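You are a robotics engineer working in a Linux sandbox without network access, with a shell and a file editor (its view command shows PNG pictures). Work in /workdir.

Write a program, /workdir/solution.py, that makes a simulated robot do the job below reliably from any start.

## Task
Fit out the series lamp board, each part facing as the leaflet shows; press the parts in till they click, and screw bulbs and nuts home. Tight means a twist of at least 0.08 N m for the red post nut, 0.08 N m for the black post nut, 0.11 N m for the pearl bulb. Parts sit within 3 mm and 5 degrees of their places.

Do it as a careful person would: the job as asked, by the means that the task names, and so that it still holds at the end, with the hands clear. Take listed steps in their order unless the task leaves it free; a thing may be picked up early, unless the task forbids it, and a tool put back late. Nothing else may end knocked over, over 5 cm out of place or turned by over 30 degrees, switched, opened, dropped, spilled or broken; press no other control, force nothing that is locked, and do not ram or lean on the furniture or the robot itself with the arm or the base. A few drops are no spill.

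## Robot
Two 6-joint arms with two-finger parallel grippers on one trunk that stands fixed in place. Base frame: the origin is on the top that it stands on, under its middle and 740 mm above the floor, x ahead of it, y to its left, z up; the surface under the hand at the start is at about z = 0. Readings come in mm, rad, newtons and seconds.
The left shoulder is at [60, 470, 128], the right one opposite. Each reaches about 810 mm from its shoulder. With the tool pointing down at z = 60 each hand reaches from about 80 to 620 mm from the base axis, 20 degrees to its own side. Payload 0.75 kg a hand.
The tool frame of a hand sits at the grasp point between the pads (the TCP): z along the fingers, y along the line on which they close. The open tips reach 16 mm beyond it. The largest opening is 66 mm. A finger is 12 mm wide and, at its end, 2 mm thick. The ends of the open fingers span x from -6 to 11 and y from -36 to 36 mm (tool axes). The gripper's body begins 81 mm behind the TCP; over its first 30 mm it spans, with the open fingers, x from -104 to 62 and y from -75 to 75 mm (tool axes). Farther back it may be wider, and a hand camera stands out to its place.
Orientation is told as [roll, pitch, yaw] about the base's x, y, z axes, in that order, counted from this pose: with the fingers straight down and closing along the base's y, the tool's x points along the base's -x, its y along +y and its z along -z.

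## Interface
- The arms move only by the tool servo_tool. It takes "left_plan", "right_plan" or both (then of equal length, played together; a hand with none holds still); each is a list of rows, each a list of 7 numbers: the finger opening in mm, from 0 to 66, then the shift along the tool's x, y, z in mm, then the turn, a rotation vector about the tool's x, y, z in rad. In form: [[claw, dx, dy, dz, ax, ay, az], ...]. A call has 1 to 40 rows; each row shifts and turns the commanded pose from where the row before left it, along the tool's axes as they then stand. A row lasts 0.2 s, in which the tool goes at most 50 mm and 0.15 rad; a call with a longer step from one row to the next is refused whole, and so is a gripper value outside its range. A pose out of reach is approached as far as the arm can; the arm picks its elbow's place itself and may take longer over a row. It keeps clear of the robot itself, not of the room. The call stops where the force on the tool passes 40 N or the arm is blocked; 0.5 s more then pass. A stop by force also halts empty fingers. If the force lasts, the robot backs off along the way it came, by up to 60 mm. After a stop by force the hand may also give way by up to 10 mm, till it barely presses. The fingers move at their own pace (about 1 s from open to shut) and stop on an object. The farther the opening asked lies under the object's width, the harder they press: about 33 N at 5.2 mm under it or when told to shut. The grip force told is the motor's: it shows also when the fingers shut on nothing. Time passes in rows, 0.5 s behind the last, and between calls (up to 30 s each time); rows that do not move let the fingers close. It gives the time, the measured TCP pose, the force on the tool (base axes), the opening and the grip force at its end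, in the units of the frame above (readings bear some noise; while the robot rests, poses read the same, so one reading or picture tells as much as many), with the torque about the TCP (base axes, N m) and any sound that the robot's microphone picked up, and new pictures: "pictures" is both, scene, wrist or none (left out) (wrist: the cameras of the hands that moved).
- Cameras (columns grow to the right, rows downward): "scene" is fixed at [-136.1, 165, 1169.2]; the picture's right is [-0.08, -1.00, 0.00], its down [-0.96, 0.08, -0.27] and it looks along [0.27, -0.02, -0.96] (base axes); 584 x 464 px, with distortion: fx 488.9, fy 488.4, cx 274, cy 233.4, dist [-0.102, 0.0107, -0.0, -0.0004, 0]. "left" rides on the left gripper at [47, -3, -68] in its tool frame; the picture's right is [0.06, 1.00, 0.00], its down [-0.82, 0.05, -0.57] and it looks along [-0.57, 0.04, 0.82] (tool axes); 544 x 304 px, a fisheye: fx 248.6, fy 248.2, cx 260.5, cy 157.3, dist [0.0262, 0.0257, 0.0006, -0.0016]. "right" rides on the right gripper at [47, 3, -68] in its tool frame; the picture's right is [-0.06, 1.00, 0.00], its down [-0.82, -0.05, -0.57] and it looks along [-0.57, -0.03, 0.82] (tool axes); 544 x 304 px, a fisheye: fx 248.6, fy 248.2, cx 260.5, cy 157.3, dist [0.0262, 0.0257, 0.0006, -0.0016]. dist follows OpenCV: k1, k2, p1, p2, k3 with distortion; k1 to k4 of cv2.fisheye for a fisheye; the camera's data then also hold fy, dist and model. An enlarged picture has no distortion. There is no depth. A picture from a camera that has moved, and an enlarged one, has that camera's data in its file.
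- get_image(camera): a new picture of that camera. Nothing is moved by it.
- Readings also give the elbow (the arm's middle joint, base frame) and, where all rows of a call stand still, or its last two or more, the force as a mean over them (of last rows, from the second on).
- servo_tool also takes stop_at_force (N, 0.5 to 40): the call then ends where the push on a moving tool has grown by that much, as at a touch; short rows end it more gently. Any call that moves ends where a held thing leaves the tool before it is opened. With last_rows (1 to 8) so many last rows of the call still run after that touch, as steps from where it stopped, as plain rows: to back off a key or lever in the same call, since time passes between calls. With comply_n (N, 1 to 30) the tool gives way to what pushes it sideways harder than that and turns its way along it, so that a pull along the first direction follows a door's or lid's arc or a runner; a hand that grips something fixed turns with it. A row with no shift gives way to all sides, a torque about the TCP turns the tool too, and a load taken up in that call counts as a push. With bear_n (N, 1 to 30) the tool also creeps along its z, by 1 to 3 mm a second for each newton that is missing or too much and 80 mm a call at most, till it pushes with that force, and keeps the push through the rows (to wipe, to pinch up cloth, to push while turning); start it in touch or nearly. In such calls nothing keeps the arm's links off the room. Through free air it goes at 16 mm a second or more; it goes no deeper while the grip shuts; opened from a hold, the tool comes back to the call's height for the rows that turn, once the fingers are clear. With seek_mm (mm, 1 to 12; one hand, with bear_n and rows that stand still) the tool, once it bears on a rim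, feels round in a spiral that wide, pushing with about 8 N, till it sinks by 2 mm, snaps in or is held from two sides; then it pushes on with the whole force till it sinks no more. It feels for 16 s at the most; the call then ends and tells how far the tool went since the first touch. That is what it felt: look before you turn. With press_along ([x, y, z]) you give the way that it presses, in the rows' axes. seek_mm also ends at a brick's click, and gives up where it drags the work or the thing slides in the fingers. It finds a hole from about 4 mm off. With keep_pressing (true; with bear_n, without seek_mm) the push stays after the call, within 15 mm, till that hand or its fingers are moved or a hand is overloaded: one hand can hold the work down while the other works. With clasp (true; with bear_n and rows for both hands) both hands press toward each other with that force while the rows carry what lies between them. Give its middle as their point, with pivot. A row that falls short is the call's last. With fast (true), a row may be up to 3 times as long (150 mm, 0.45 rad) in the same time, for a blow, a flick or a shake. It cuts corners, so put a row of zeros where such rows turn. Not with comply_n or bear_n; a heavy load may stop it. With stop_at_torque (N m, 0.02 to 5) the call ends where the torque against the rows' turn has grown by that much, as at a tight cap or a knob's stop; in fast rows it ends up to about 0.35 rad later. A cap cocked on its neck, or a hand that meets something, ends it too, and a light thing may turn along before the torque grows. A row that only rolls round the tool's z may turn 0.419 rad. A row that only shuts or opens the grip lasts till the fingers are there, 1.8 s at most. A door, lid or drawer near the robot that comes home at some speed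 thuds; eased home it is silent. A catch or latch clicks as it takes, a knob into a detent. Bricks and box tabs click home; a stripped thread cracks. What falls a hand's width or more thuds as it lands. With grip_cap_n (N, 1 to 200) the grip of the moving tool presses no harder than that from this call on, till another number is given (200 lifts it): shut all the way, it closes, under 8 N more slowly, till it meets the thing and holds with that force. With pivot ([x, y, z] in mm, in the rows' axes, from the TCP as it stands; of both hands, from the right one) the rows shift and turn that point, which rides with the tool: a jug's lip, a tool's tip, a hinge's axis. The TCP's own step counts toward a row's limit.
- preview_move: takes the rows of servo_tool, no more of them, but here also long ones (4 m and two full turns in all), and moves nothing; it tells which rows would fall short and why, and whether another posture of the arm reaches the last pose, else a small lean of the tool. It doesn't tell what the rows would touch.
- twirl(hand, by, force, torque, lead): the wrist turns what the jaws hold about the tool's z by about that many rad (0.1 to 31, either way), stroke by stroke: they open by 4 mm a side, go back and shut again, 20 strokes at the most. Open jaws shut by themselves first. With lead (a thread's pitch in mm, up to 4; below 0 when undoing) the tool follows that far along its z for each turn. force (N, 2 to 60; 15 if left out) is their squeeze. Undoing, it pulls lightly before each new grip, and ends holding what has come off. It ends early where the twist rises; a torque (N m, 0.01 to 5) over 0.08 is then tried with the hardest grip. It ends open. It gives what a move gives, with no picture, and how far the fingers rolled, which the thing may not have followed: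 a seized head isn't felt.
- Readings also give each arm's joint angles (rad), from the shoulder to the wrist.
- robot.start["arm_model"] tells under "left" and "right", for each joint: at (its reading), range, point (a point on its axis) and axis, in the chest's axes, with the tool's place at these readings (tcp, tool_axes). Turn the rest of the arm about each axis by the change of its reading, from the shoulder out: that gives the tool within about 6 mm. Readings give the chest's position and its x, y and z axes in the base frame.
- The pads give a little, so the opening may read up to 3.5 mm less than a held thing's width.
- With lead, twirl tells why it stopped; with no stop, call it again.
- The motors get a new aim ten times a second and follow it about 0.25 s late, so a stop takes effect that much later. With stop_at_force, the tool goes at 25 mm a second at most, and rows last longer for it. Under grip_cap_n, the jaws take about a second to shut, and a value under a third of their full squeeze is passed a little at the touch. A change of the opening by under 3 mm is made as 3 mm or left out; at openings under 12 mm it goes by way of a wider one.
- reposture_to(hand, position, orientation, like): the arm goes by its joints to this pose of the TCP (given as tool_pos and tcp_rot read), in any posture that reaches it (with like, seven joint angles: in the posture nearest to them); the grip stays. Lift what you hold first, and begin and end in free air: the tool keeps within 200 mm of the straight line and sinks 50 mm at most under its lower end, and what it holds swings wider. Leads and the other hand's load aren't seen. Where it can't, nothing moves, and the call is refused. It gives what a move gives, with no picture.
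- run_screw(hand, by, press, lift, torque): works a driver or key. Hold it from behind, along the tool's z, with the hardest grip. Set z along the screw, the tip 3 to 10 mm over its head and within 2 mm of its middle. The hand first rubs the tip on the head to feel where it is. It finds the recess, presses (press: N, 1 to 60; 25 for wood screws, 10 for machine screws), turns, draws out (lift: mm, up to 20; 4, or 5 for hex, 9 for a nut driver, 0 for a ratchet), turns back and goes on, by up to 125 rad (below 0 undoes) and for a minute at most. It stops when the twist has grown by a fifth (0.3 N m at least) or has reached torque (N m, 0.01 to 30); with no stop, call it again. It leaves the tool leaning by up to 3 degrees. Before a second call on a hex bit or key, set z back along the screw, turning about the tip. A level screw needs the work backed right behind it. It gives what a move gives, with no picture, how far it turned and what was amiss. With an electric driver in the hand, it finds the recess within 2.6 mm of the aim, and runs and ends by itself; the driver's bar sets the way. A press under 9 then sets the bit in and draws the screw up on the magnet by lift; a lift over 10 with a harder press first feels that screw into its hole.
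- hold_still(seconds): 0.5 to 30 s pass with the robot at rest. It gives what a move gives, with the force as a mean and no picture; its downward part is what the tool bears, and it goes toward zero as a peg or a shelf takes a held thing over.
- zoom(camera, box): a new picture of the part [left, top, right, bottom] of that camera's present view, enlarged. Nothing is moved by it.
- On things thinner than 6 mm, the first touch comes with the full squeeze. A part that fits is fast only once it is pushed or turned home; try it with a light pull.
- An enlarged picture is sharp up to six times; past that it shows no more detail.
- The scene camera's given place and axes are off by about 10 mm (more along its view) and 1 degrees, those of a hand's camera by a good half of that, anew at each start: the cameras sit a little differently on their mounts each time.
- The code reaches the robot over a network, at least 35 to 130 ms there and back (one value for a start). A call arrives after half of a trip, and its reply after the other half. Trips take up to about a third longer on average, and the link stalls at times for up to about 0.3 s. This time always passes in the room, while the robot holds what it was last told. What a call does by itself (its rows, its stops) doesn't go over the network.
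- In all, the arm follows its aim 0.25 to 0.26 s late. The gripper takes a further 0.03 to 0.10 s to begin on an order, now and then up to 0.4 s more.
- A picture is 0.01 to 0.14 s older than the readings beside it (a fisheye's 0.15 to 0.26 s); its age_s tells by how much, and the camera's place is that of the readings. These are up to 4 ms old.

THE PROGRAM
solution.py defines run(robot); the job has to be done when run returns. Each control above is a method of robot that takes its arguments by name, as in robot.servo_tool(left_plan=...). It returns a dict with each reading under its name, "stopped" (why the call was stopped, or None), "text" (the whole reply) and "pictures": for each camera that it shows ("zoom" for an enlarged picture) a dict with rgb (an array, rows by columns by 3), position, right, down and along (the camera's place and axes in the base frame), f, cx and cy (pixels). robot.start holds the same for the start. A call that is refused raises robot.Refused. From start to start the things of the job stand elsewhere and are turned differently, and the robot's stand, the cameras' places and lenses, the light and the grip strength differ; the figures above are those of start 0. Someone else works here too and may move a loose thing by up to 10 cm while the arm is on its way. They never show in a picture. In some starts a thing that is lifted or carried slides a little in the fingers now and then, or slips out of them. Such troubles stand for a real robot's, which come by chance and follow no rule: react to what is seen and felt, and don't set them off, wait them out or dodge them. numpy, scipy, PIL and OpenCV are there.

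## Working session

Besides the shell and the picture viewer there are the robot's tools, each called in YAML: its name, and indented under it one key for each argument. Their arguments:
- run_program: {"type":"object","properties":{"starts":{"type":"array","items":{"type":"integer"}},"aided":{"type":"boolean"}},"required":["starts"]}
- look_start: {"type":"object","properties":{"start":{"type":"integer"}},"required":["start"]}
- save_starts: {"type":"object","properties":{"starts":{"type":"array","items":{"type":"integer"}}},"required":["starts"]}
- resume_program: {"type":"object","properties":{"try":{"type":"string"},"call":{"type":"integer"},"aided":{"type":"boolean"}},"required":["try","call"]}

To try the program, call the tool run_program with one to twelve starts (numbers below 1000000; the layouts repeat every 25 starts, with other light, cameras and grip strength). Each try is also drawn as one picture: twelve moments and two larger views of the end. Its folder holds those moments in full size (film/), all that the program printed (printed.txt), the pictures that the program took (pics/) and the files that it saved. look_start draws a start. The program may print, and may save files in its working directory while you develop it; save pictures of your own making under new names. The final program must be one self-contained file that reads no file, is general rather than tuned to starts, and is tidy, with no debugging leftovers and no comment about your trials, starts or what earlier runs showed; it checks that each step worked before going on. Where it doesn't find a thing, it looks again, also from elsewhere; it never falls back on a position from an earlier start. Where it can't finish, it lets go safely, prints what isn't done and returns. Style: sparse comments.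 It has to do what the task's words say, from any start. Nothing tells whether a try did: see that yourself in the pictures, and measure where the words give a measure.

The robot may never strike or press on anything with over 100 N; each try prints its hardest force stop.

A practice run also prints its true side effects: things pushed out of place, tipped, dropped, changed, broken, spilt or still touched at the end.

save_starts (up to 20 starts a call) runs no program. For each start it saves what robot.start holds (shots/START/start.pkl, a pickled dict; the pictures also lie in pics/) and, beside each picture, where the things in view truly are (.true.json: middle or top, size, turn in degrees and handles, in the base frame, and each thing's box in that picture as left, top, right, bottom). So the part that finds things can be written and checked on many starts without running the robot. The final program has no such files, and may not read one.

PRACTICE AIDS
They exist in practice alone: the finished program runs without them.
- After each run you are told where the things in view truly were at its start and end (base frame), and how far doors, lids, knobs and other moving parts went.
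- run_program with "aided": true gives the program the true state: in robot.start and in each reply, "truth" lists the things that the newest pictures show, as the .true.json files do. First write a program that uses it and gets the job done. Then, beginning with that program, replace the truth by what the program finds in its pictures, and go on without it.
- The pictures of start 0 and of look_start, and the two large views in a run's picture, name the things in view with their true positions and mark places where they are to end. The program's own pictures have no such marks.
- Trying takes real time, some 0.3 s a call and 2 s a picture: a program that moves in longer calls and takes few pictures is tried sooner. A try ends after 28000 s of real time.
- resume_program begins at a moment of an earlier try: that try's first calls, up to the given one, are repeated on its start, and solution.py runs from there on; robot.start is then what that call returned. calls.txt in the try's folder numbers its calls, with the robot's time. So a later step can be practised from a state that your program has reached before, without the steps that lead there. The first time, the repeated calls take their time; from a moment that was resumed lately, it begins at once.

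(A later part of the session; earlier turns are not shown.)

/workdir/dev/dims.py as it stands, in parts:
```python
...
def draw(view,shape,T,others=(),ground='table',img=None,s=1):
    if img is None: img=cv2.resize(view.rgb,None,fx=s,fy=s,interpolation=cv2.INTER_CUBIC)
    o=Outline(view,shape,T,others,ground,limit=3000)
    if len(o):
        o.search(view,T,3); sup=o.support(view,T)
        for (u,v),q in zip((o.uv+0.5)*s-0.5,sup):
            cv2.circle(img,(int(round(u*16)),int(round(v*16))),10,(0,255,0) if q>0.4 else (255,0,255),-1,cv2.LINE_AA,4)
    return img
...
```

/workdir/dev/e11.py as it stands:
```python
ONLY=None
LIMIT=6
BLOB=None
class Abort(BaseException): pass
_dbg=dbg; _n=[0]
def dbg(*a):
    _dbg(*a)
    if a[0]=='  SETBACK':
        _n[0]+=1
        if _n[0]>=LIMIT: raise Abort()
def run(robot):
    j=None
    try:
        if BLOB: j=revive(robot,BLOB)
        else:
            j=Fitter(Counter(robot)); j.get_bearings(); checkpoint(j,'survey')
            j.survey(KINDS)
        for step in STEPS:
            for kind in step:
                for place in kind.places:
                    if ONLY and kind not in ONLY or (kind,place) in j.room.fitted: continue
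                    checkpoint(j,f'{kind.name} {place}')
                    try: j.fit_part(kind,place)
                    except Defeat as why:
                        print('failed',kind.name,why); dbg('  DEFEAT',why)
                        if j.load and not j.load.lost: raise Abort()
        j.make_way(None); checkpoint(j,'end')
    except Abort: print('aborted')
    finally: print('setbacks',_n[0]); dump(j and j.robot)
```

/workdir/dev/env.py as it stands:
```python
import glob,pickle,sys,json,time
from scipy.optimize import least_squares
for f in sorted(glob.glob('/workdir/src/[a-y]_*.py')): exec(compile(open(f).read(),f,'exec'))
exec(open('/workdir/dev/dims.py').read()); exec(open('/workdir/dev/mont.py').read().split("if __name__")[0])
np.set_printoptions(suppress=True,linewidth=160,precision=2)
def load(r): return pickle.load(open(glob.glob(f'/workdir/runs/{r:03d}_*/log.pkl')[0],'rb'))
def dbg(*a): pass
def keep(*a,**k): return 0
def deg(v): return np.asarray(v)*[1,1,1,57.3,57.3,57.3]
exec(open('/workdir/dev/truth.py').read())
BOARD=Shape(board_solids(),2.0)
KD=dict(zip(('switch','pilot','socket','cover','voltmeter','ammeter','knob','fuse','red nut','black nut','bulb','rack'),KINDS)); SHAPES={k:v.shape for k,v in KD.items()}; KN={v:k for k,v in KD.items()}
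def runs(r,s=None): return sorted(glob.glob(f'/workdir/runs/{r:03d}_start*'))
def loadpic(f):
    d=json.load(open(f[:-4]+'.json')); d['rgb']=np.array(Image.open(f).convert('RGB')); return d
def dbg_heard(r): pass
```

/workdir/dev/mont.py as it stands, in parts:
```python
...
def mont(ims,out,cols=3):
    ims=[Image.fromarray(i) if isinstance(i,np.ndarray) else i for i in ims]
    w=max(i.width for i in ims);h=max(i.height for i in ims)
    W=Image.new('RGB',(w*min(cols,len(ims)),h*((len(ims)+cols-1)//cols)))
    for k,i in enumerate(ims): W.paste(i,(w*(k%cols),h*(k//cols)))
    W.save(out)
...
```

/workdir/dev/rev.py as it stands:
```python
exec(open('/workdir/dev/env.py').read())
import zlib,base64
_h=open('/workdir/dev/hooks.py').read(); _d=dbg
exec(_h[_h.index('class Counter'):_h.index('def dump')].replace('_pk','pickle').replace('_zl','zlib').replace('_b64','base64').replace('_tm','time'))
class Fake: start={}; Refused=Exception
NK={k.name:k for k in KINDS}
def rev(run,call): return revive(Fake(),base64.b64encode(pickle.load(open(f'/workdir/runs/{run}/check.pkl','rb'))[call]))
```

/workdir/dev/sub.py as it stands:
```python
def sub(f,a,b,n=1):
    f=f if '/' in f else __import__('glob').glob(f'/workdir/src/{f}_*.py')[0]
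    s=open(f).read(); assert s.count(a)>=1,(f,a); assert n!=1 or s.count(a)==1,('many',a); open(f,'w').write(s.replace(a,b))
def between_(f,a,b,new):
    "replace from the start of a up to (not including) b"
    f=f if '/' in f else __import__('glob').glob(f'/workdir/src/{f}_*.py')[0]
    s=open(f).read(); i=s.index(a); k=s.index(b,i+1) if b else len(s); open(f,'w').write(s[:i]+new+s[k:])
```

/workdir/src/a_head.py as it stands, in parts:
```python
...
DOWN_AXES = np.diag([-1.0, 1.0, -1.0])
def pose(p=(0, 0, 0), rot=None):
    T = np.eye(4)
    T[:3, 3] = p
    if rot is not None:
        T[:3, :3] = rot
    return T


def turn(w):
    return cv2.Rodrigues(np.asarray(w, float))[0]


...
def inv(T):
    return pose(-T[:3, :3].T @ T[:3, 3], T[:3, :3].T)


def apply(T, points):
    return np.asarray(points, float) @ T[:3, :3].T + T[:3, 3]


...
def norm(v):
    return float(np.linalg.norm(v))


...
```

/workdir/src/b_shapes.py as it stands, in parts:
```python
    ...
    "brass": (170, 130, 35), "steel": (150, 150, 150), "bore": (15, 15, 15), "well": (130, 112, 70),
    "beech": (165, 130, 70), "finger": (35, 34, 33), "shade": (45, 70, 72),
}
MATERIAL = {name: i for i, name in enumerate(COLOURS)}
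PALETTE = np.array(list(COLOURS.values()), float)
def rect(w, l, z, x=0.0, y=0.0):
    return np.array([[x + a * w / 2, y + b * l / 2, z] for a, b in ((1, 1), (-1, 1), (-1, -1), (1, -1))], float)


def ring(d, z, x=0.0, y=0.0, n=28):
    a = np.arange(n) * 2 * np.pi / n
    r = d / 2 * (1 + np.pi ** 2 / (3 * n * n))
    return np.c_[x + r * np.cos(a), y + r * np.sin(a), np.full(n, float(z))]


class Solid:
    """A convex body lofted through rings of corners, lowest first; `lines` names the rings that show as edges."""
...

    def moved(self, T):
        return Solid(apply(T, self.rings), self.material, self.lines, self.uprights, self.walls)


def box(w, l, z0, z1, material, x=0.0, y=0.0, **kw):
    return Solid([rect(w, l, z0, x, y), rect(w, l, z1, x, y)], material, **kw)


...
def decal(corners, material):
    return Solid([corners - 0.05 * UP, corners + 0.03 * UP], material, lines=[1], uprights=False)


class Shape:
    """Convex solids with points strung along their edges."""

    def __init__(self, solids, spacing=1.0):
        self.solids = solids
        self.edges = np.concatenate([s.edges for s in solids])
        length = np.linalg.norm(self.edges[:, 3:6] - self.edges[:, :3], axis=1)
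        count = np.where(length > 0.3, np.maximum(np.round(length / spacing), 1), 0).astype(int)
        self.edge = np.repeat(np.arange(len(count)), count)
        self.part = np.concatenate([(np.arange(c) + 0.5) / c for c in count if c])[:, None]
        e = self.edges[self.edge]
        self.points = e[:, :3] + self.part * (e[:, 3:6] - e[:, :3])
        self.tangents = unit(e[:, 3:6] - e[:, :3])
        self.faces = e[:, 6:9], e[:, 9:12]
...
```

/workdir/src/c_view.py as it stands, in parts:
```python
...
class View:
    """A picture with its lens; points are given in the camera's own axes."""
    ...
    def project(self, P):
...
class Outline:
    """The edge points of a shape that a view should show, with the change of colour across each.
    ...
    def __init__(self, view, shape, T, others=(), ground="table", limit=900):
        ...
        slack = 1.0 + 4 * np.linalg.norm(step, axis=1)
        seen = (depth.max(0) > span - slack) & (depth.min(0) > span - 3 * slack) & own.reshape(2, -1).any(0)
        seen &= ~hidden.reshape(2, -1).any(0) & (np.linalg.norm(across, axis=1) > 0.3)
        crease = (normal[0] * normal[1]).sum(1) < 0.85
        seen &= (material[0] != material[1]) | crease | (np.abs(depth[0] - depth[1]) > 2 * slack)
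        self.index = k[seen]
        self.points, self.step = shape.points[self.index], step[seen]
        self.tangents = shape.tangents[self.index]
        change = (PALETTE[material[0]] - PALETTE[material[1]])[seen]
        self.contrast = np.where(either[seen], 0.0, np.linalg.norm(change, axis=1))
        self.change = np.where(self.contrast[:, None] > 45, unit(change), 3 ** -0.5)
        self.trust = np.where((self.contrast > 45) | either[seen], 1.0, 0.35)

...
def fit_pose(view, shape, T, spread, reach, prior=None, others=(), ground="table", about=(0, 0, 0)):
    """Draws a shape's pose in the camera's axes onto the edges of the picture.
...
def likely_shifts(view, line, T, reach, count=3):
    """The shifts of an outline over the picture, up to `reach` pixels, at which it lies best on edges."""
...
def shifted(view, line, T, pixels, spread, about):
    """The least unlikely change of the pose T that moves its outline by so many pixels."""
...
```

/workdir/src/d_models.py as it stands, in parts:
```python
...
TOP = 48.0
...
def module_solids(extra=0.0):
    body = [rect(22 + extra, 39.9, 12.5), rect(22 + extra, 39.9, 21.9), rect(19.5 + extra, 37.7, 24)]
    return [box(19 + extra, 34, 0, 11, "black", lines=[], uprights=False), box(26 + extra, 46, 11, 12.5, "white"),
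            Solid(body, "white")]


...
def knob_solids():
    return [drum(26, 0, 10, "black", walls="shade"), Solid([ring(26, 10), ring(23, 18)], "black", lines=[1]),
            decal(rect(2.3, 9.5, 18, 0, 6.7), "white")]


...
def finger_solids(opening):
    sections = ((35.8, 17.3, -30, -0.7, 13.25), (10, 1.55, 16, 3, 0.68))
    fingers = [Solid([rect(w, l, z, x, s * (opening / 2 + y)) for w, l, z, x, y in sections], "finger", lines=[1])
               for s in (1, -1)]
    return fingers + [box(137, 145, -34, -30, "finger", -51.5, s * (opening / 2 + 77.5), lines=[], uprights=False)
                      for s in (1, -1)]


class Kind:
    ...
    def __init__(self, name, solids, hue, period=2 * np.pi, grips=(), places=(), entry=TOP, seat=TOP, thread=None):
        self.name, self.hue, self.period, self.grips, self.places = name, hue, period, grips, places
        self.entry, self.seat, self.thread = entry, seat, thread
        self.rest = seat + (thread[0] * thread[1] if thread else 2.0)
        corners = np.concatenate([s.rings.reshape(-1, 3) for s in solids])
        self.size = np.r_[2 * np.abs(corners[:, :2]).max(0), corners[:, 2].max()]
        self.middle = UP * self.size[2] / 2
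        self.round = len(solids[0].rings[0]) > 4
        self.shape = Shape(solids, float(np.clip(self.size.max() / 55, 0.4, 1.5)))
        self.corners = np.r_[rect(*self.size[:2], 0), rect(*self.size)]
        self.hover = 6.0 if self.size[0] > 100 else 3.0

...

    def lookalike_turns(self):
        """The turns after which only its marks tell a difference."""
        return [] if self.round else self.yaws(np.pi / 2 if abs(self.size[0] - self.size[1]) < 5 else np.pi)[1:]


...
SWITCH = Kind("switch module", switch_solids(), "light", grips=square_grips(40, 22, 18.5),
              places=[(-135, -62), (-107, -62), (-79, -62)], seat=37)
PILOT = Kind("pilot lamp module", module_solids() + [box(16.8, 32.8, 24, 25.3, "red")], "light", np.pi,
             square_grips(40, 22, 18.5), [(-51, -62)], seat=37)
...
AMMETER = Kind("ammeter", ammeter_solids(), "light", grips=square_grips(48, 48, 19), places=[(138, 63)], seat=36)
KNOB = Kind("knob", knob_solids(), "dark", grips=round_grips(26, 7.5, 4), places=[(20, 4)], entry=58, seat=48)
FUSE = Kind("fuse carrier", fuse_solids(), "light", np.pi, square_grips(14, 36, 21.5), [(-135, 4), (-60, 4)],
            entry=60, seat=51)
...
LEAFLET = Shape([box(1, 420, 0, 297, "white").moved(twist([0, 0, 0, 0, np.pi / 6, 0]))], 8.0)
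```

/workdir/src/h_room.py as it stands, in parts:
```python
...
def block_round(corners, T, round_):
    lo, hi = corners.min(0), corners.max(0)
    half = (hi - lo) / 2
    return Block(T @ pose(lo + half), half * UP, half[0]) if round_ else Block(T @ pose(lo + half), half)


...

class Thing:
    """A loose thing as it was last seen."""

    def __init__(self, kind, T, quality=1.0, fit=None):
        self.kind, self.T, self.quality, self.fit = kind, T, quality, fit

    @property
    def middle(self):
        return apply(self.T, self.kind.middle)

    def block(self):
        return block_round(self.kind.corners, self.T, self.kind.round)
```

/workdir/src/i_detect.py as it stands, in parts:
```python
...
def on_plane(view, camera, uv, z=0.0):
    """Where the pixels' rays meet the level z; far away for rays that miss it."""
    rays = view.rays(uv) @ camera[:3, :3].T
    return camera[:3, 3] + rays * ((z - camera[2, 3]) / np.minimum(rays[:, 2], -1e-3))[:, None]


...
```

View /workdir/pics/m.png

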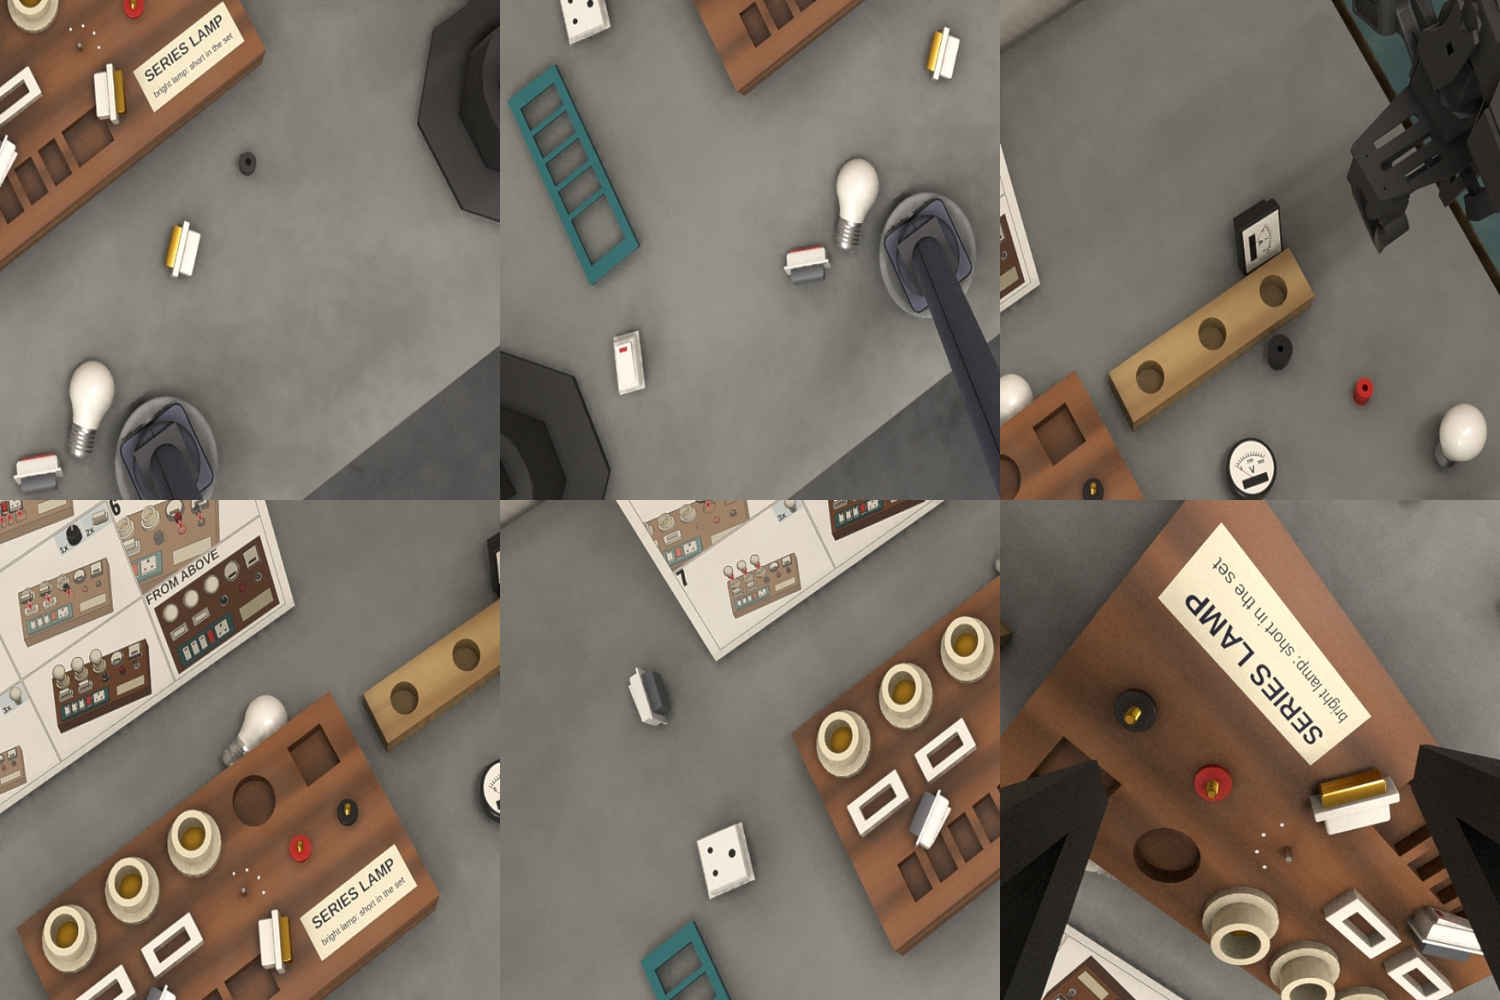

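```bash
cd /workdir && cp -r src src_bak6
python3 - <<'EOF'
exec(open('dev/sub.py').read())
sub('b','''"shade": (45, 70, 72),
''','''"shade": (45, 70, 72), "slate": (95, 98, 108),
''')
sub('b','''    def moved(self, T):
''','''    def edged(self):
        return self if self.lines else Solid(self.rings, self.material)

    def moved(self, T):
''')
sub('b','''    """Convex solids with points strung along their edges."""

    def __init__(self, solids, spacing=1.0):
        self.solids = solids
''','''    """Convex solids with points strung along their edges; `dimming` darkens the faces that don't look up."""

    def __init__(self, solids, spacing=1.0, dimming=0.0):
        self.solids, self.dimming = solids, dimming
''')
sub('c','''        change = (PALETTE[material[0]] - PALETTE[material[1]])[seen]
''','''        shade = shape.dimming * own.reshape(2, -1) * np.minimum(1 - normal @ (view.told[2, :3] @ T[:3, :3]), 1)
        colours = PALETTE[material] * (1 - shade[..., None])
        change = (colours[0] - colours[1])[seen]
''')
sub('d','box(19 + extra, 34, 0, 11, "black",','box(19 + extra, 34, 0, 11, "slate",')
sub('d','''            decal(rect(2.3, 9.5, 18, 0, 6.7), "white")]''','''            decal(rect(2.3, 9.5, 18, 0, 6.7), "white"), decal(ring(5.6, 0, n=16), "bore").moved(pose(rot=DOWN_AXES))]''')
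sub('d','''        self.shape = Shape(solids, float(np.clip(self.size.max() / 55, 0.4, 1.5)))
''','''        spacing = float(np.clip(self.size.max() / 55, 0.4, 1.5))
        self.shape, self.whole = Shape(solids, spacing), Shape([s.edged() for s in solids], spacing, 0.45)
''')
sub('d','''    def lookalike_turns(self):''','''    def falls(self):
        """The turns in which it may lie after a fall."""
        ways = np.arange(0, self.period or 1, np.pi / 2)
        tilts = [np.eye(3)] + [turn((t, 0, 0)) @ turn((0, 0, way)) for t in (0.6, 1.2, 1.75, 2.4) for way in ways]
        tilts = tilts[:1] if self.size[0] > 100 else tilts + [turn((np.pi, 0, 0))]
        return [turn((0, 0, yaw)) @ tilt for tilt in tilts for yaw in np.arange(24) * np.pi / 12]

    def lying(self, rot, x, y, floor):
        """Its pose when turned by `rot`, with its middle over (x, y) and its lowest point on the level `floor`."""
        middle = rot @ self.middle
        return pose((x - middle[0], y - middle[1], floor - (self.whole.points @ rot[2]).min()), rot)

    def lookalike_turns(self):''')
between_('h','class Thing:',None,'''class Thing:
    """A loose thing as it was last seen."""

    def __init__(self, kind, T, quality=1.0, fit=None):
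        self.kind, self.T, self.quality, self.fit = kind, T, quality, fit

    @property
    def middle(self):
        return apply(self.T, self.kind.middle)

    @property
    def standing(self):
        """Whether it stands upright on the table."""
        return self.T[2, 2] > 0.99 and self.T[2, 3] < 15

    def block(self):
        return block_round(self.kind.corners, self.T, self.kind.round)


''')
EOF
cat > dev/t32.py <<'EOF'
exec(open('/workdir/dev/rev.py').read())
L=load(27)
def others_of(e):
    o=[(BOARD,inv(e['cam'])@e['board']),(LEAFLET,inv(e['cam'])@e['leaflet'])]
    if 'mount' in e: o+=[(Shape(finger_solids(e['op']),0.7),inv(e['mount']))]
    return o
if __name__=='__main__':
  ims=[]
  for i,k,uv,fl in ((25,SWITCH,(160,212),0),(30,PILOT,(138,212),0),(35,FUSE,(197,207),0),(45,KNOB,(147,275),0),(75,SWITCH,(147,152),TOP),(80,FUSE,(180,202),TOP),(84,FUSE,(226,192),TOP),(70,AMMETER,(260,70),0)):
    e=L[i]; v=View(e['pic']); cam=e['cam']; o=others_of(e); uv=np.array(uv)*v.size/320
    x,y,_=on_plane(v,cam,uv,fl+10)[0]; t0=time.time(); R=[]
    for rot in k.falls():
        T=inv(cam)@k.lying(rot,x,y,fl); line=Outline(v,k.whole,T,(),'wood' if fl else 'table',limit=70)
        if len(line)>=20:
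            sh,grain=likely_shifts(v,line,T,12*v.f[0]/norm(T[:3,3]),1); R+=[(s,T,line,p,grain) for s,p in sh]
    R.sort(key=lambda r:-r[0]); t1=time.time(); F=[]
    sp=np.array([10,10,10,.25,.25,.25])
    for s,T,line,p,grain in R[:14]:
        f=fit_pose(v,k.whole,shifted(v,line,T,p,sp*[1,1,1,.1,.1,.1],k.middle),sp,3.*grain+2,T,o,about=k.middle); F.append(f)
    b=max(F,key=lambda f:f.score); P=cam@b.T
    print(k.name,round(t1-t0,1),round(time.time()-t1,1),np.round([r[0] for r in R[:3]],2),np.round([f.score for f in F],2),'tilt',round(np.degrees(np.arccos(P[2,2]))),'low',apply(P,k.whole.points)[:,2].min().round(1))
    im=draw(v,k.whole,b.T,o,s=1); im=np.array(im); c=v.project(apply(b.T,k.middle)).astype(int); h=int(40*v.f[0]/b.T[2,3]); im=np.pad(im,((h,h),(h,h),(0,0)))
    ims.append(cv2.resize(im[c[1]:c[1]+2*h,c[0]:c[0]+2*h],(380,380),interpolation=cv2.INTER_CUBIC))
  mont(ims,'pics/m.png',4)
EOF
python3 dev/t32.py
```

```text
switch module 1.3 0.4 [0.62 0.58 0.58] [0.37 0.67 0.48 0.38 0.37 0.34 0.17 0.67 0.43 0.22 0.21 0.23 0.23 0.41] tilt 99 low -1.5
pilot lamp module 0.5 0.4 [0.61 0.55 0.52] [0.64 0.64 0.35 0.33 0.32 0.11 0.3  0.11 0.59 0.35 0.28 0.12 0.26 0.27] tilt 100 low 0.5
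fuse carrier 0.7 0.7 [0.73 0.58 0.57] [0.68 0.28 0.37 0.31 0.17 0.33 0.39 0.29 0.22 0.23 0.24 0.16 0.42 0.22] tilt 99 low 0.1
knob 1.3 0.3 [0.51 0.51 0.51] [0.37 0.38 0.37 0.37 0.36 0.37 0.37 0.37 0.37 0.37 0.37 0.36 0.37 0.37] tilt 176 low -4.5
switch module 1.0 0.4 [0.68 0.63 0.55] [0.59 0.53 0.38 0.49 0.28 0.38 0.23 0.5  0.2  0.53 0.23 0.2  0.59 0.26] tilt 101 low 49.0
fuse carrier 0.7 0.7 [0.73 0.58 0.56] [0.64 0.36 0.41 0.21 0.46 0.49 0.33 0.36 0.3  0.15 0.57 0.63 0.35 0.44] tilt 98 low 49.0
fuse carrier 0.8 0.7 [0.74 0.63 0.63] [0.75 0.75 0.58 0.52 0.47 0.4  0.4  0.48 0.55 0.38 0.35 0.58 0.41 0.41] tilt 97 low 48.9
ammeter 1.1 0.4 [0.76 0.67 0.64] [0.52 0.53 0.3  0.3  0.3  0.3  0.37 0.37 0.37 0.42 0.37 0.41 0.68 0.15] tilt 62 low -5.5
```

View /workdir/pics/m.png

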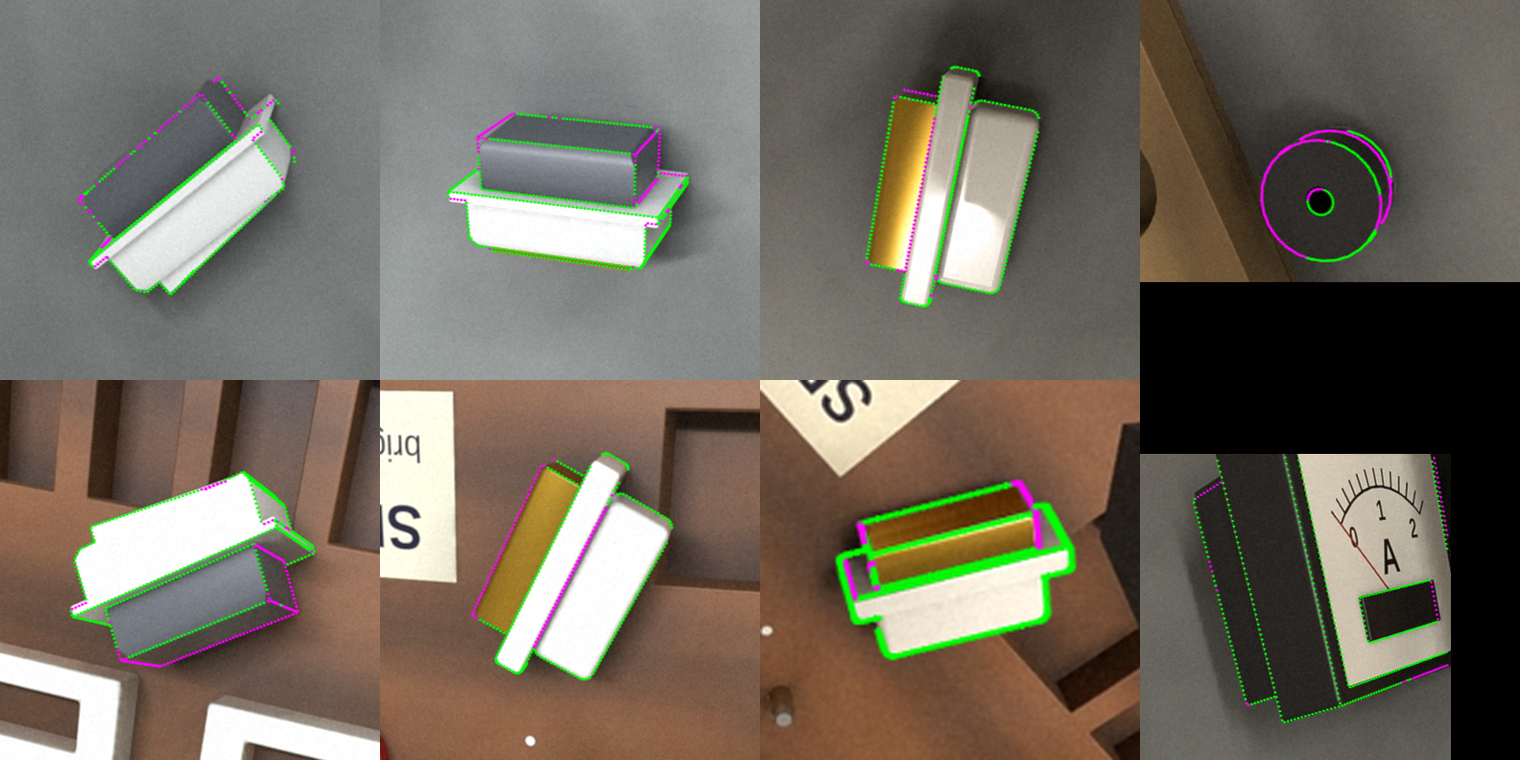

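```bash
cd /workdir && wc -l src/*.py dev/hooks.py dev/e11.py && cat src/a_head.py src/b_shapes.py
```

```text
    79 src/a_head.py
   110 src/b_shapes.py
   243 src/c_view.py
   164 src/d_models.py
    39 src/e_kin.py
    68 src/f_calib.py
   272 src/g_arm.py
    78 src/h_room.py
   198 src/i_detect.py
   194 src/j_plan.py
   219 src/k_job.py
   375 src/l_work.py
    59 dev/hooks.py
    29 dev/e11.py
  2127 total
"""Fits out the series lamp board, guided by edge models of its parts in the camera pictures."""
import re
from functools import lru_cache

import cv2
import numpy as np
from scipy import ndimage
from scipy.spatial.transform import Rotation

# Lengths are in mm, angles in rad, poses are 4 x 4 matrices.

UP = np.array([0.0, 0.0, 1.0])
DOWN_AXES = np.diag([-1.0, 1.0, -1.0])


def pose(p=(0, 0, 0), rot=None):
    T = np.eye(4)
    T[:3, 3] = p
    if rot is not None:
        T[:3, :3] = rot
    return T


def turn(w):
    return cv2.Rodrigues(np.asarray(w, float))[0]


def rotvec(rot):
    return Rotation.from_matrix(rot[:3, :3]).as_rotvec()


def flat(x, y, yaw=0.0, z=0.0):
    return pose((x, y, z), turn((0, 0, yaw)))


def shift(x=0.0, y=0.0, z=0.0):
    return pose((x, y, z))


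def twist(v):
    return pose(v[:3], turn(v[3:6]))


def untwist(T):
    return np.r_[T[:3, 3], rotvec(T)]


def inv(T):
    return pose(-T[:3, :3].T @ T[:3, 3], T[:3, :3].T)


def apply(T, points):
    return np.asarray(points, float) @ T[:3, :3].T + T[:3, 3]


def unit(v):
    return v / np.maximum(np.linalg.norm(v, axis=-1, keepdims=True), 1e-12)


def norm(v):
    return float(np.linalg.norm(v))


def wrap(a, period=2 * np.pi):
    return (a + period / 2) % period - period / 2


def yaw_of(T):
    return float(np.arctan2(T[1, 0], T[0, 0]))


def levelled(T, z=None):
    return flat(*T[:2, 3], yaw_of(T), T[2, 3] if z is None else z)


def tilt_of(T):
    return float(np.arccos(np.clip(abs(T[2, 2]), 0, 1)))


# ---------------------------------------------------------------- shapes

COLOURS = {
    "table": (118, 118, 110), "wood": (128, 84, 56), "pit": (75, 48, 32), "white": (222, 218, 210),
    "cream": (225, 215, 180), "red": (205, 50, 35), "black": (42, 42, 42), "teal": (68, 136, 142),
    "brass": (170, 130, 35), "steel": (150, 150, 150), "bore": (15, 15, 15), "well": (130, 112, 70),
    "beech": (165, 130, 70), "finger": (35, 34, 33), "shade": (45, 70, 72), "slate": (95, 98, 108),
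}
MATERIAL = {name: i for i, name in enumerate(COLOURS)}
PALETTE = np.array(list(COLOURS.values()), float)


def rect(w, l, z, x=0.0, y=0.0):
    return np.array([[x + a * w / 2, y + b * l / 2, z] for a, b in ((1, 1), (-1, 1), (-1, -1), (1, -1))], float)


def ring(d, z, x=0.0, y=0.0, n=28):
    a = np.arange(n) * 2 * np.pi / n
    r = d / 2 * (1 + np.pi ** 2 / (3 * n * n))
    return np.c_[x + r * np.cos(a), y + r * np.sin(a), np.full(n, float(z))]


class Solid:
    """A convex body lofted through rings of corners, lowest first; `lines` names the rings that show as edges."""

    def __init__(self, rings, material, lines=None, uprights=True, walls=None):
        V = self.rings = np.array(rings, float)
        self.material, self.uprights, self.walls = material, uprights, walls
        self.lines = range(len(V)) if lines is None else lines
        nxt = np.roll(V, -1, 1)
        sides = unit(np.cross(nxt[1:] - V[:-1], V[1:] - nxt[:-1]))
        caps = unit(np.cross(V[[0, -1]], nxt[[0, -1]]).sum(1)) * [[-1], [1]]
        self.normals = np.r_[sides.reshape(-1, 3), caps]
        self.offsets = (self.normals * np.r_[V[:-1].reshape(-1, 3), V[[0, -1], 0]]).sum(1)
        self.materials = np.array([MATERIAL[walls or material]] * (len(self.normals) - 1) + [MATERIAL[material]])
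        self.centre = V.reshape(-1, 3).mean(0)
        self.radius = np.linalg.norm(V - self.centre, axis=2).max() + 0.01
        n = V.shape[1]
        faces = np.r_[np.tile(caps[0], (1, n, 1)), sides, np.tile(caps[1], (1, n, 1))]
        edges = [np.c_[V[k], nxt[k], faces[k], faces[k + 1]] for k in self.lines]
        if uprights:
            edges += [np.c_[V[k], V[k + 1], np.roll(sides[k], 1, 0), sides[k]] for k in range(len(V) - 1)]
        self.edges = np.concatenate(edges) if edges else np.zeros((0, 12))

    def edged(self):
        return self if self.lines else Solid(self.rings, self.material)

    def moved(self, T):
        return Solid(apply(T, self.rings), self.material, self.lines, self.uprights, self.walls)


def box(w, l, z0, z1, material, x=0.0, y=0.0, **kw):
    return Solid([rect(w, l, z0, x, y), rect(w, l, z1, x, y)], material, **kw)


def cushion(w, l, z0, z1, radius, material):
    """A box with rounded edges."""
    arc = np.linspace(0, np.pi / 2, 6)
    a = (np.arange(4)[:, None] * np.pi / 2 + arc).ravel()
    core, out = np.repeat(rect(w - 2 * radius, l - 2 * radius, 0), len(arc), 0), np.c_[np.cos(a), np.sin(a), 0 * a]
    lower = [(radius * np.cos(t), z0 + radius * (1 - np.sin(t))) for t in arc[-2::-1]]
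    upper = [(radius * np.cos(t), z1 - radius * (1 - np.sin(t))) for t in arc[:-1]]
    return Solid([core + r * out + z * UP for r, z in lower + upper], material)


def drum(d, z0, z1, material, x=0.0, y=0.0, n=28, **kw):
    return Solid([ring(d, z0, x, y, n), ring(d, z1, x, y, n)], material, **kw)


def decal(corners, material):
    return Solid([corners - 0.05 * UP, corners + 0.03 * UP], material, lines=[1], uprights=False)


class Shape:
    """Convex solids with points strung along their edges; `dimming` darkens the faces that don't look up."""

    def __init__(self, solids, spacing=1.0, dimming=0.0):
        self.solids, self.dimming = solids, dimming
        self.edges = np.concatenate([s.edges for s in solids])
        length = np.linalg.norm(self.edges[:, 3:6] - self.edges[:, :3], axis=1)
        count = np.where(length > 0.3, np.maximum(np.round(length / spacing), 1), 0).astype(int)
        self.edge = np.repeat(np.arange(len(count)), count)
        self.part = np.concatenate([(np.arange(c) + 0.5) / c for c in count if c])[:, None]
        e = self.edges[self.edge]
        self.points = e[:, :3] + self.part * (e[:, 3:6] - e[:, :3])
        self.tangents = unit(e[:, 3:6] - e[:, :3])
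        self.faces = e[:, 6:9], e[:, 9:12]
        self.smooth = (e[:, 6:9] * e[:, 9:12]).sum(1) > 0.93

    def cast(self, origin, rays):
        """Depth, material and normal where each ray first meets the shape."""
        depth = np.full(len(rays), np.inf)
        material = np.full(len(rays), -1)
        normal = np.zeros((len(rays), 3))
        for s in self.solids:
            c = s.centre - origin
            near = np.flatnonzero(c @ c - np.maximum(rays @ c, 0) ** 2 < s.radius ** 2)
            if not len(near):
                continue
            slope = rays[near] @ s.normals.T
            t = (s.offsets - s.normals @ origin) / np.where(np.abs(slope) < 1e-9, 1e-9, slope)
            enter = np.where(slope <= -1e-9, t, -np.inf)
            face = enter.argmax(1)
            t0 = enter[np.arange(len(near)), face]
            hit = (t0 < np.where(slope > -1e-9, t, np.inf).min(1)) & (t0 > 0) & (t0 < depth[near])
            k = near[hit]
            depth[k], material[k], normal[k] = t0[hit], s.materials[face[hit]], s.normals[face[hit]]
        return depth, material, normal
```

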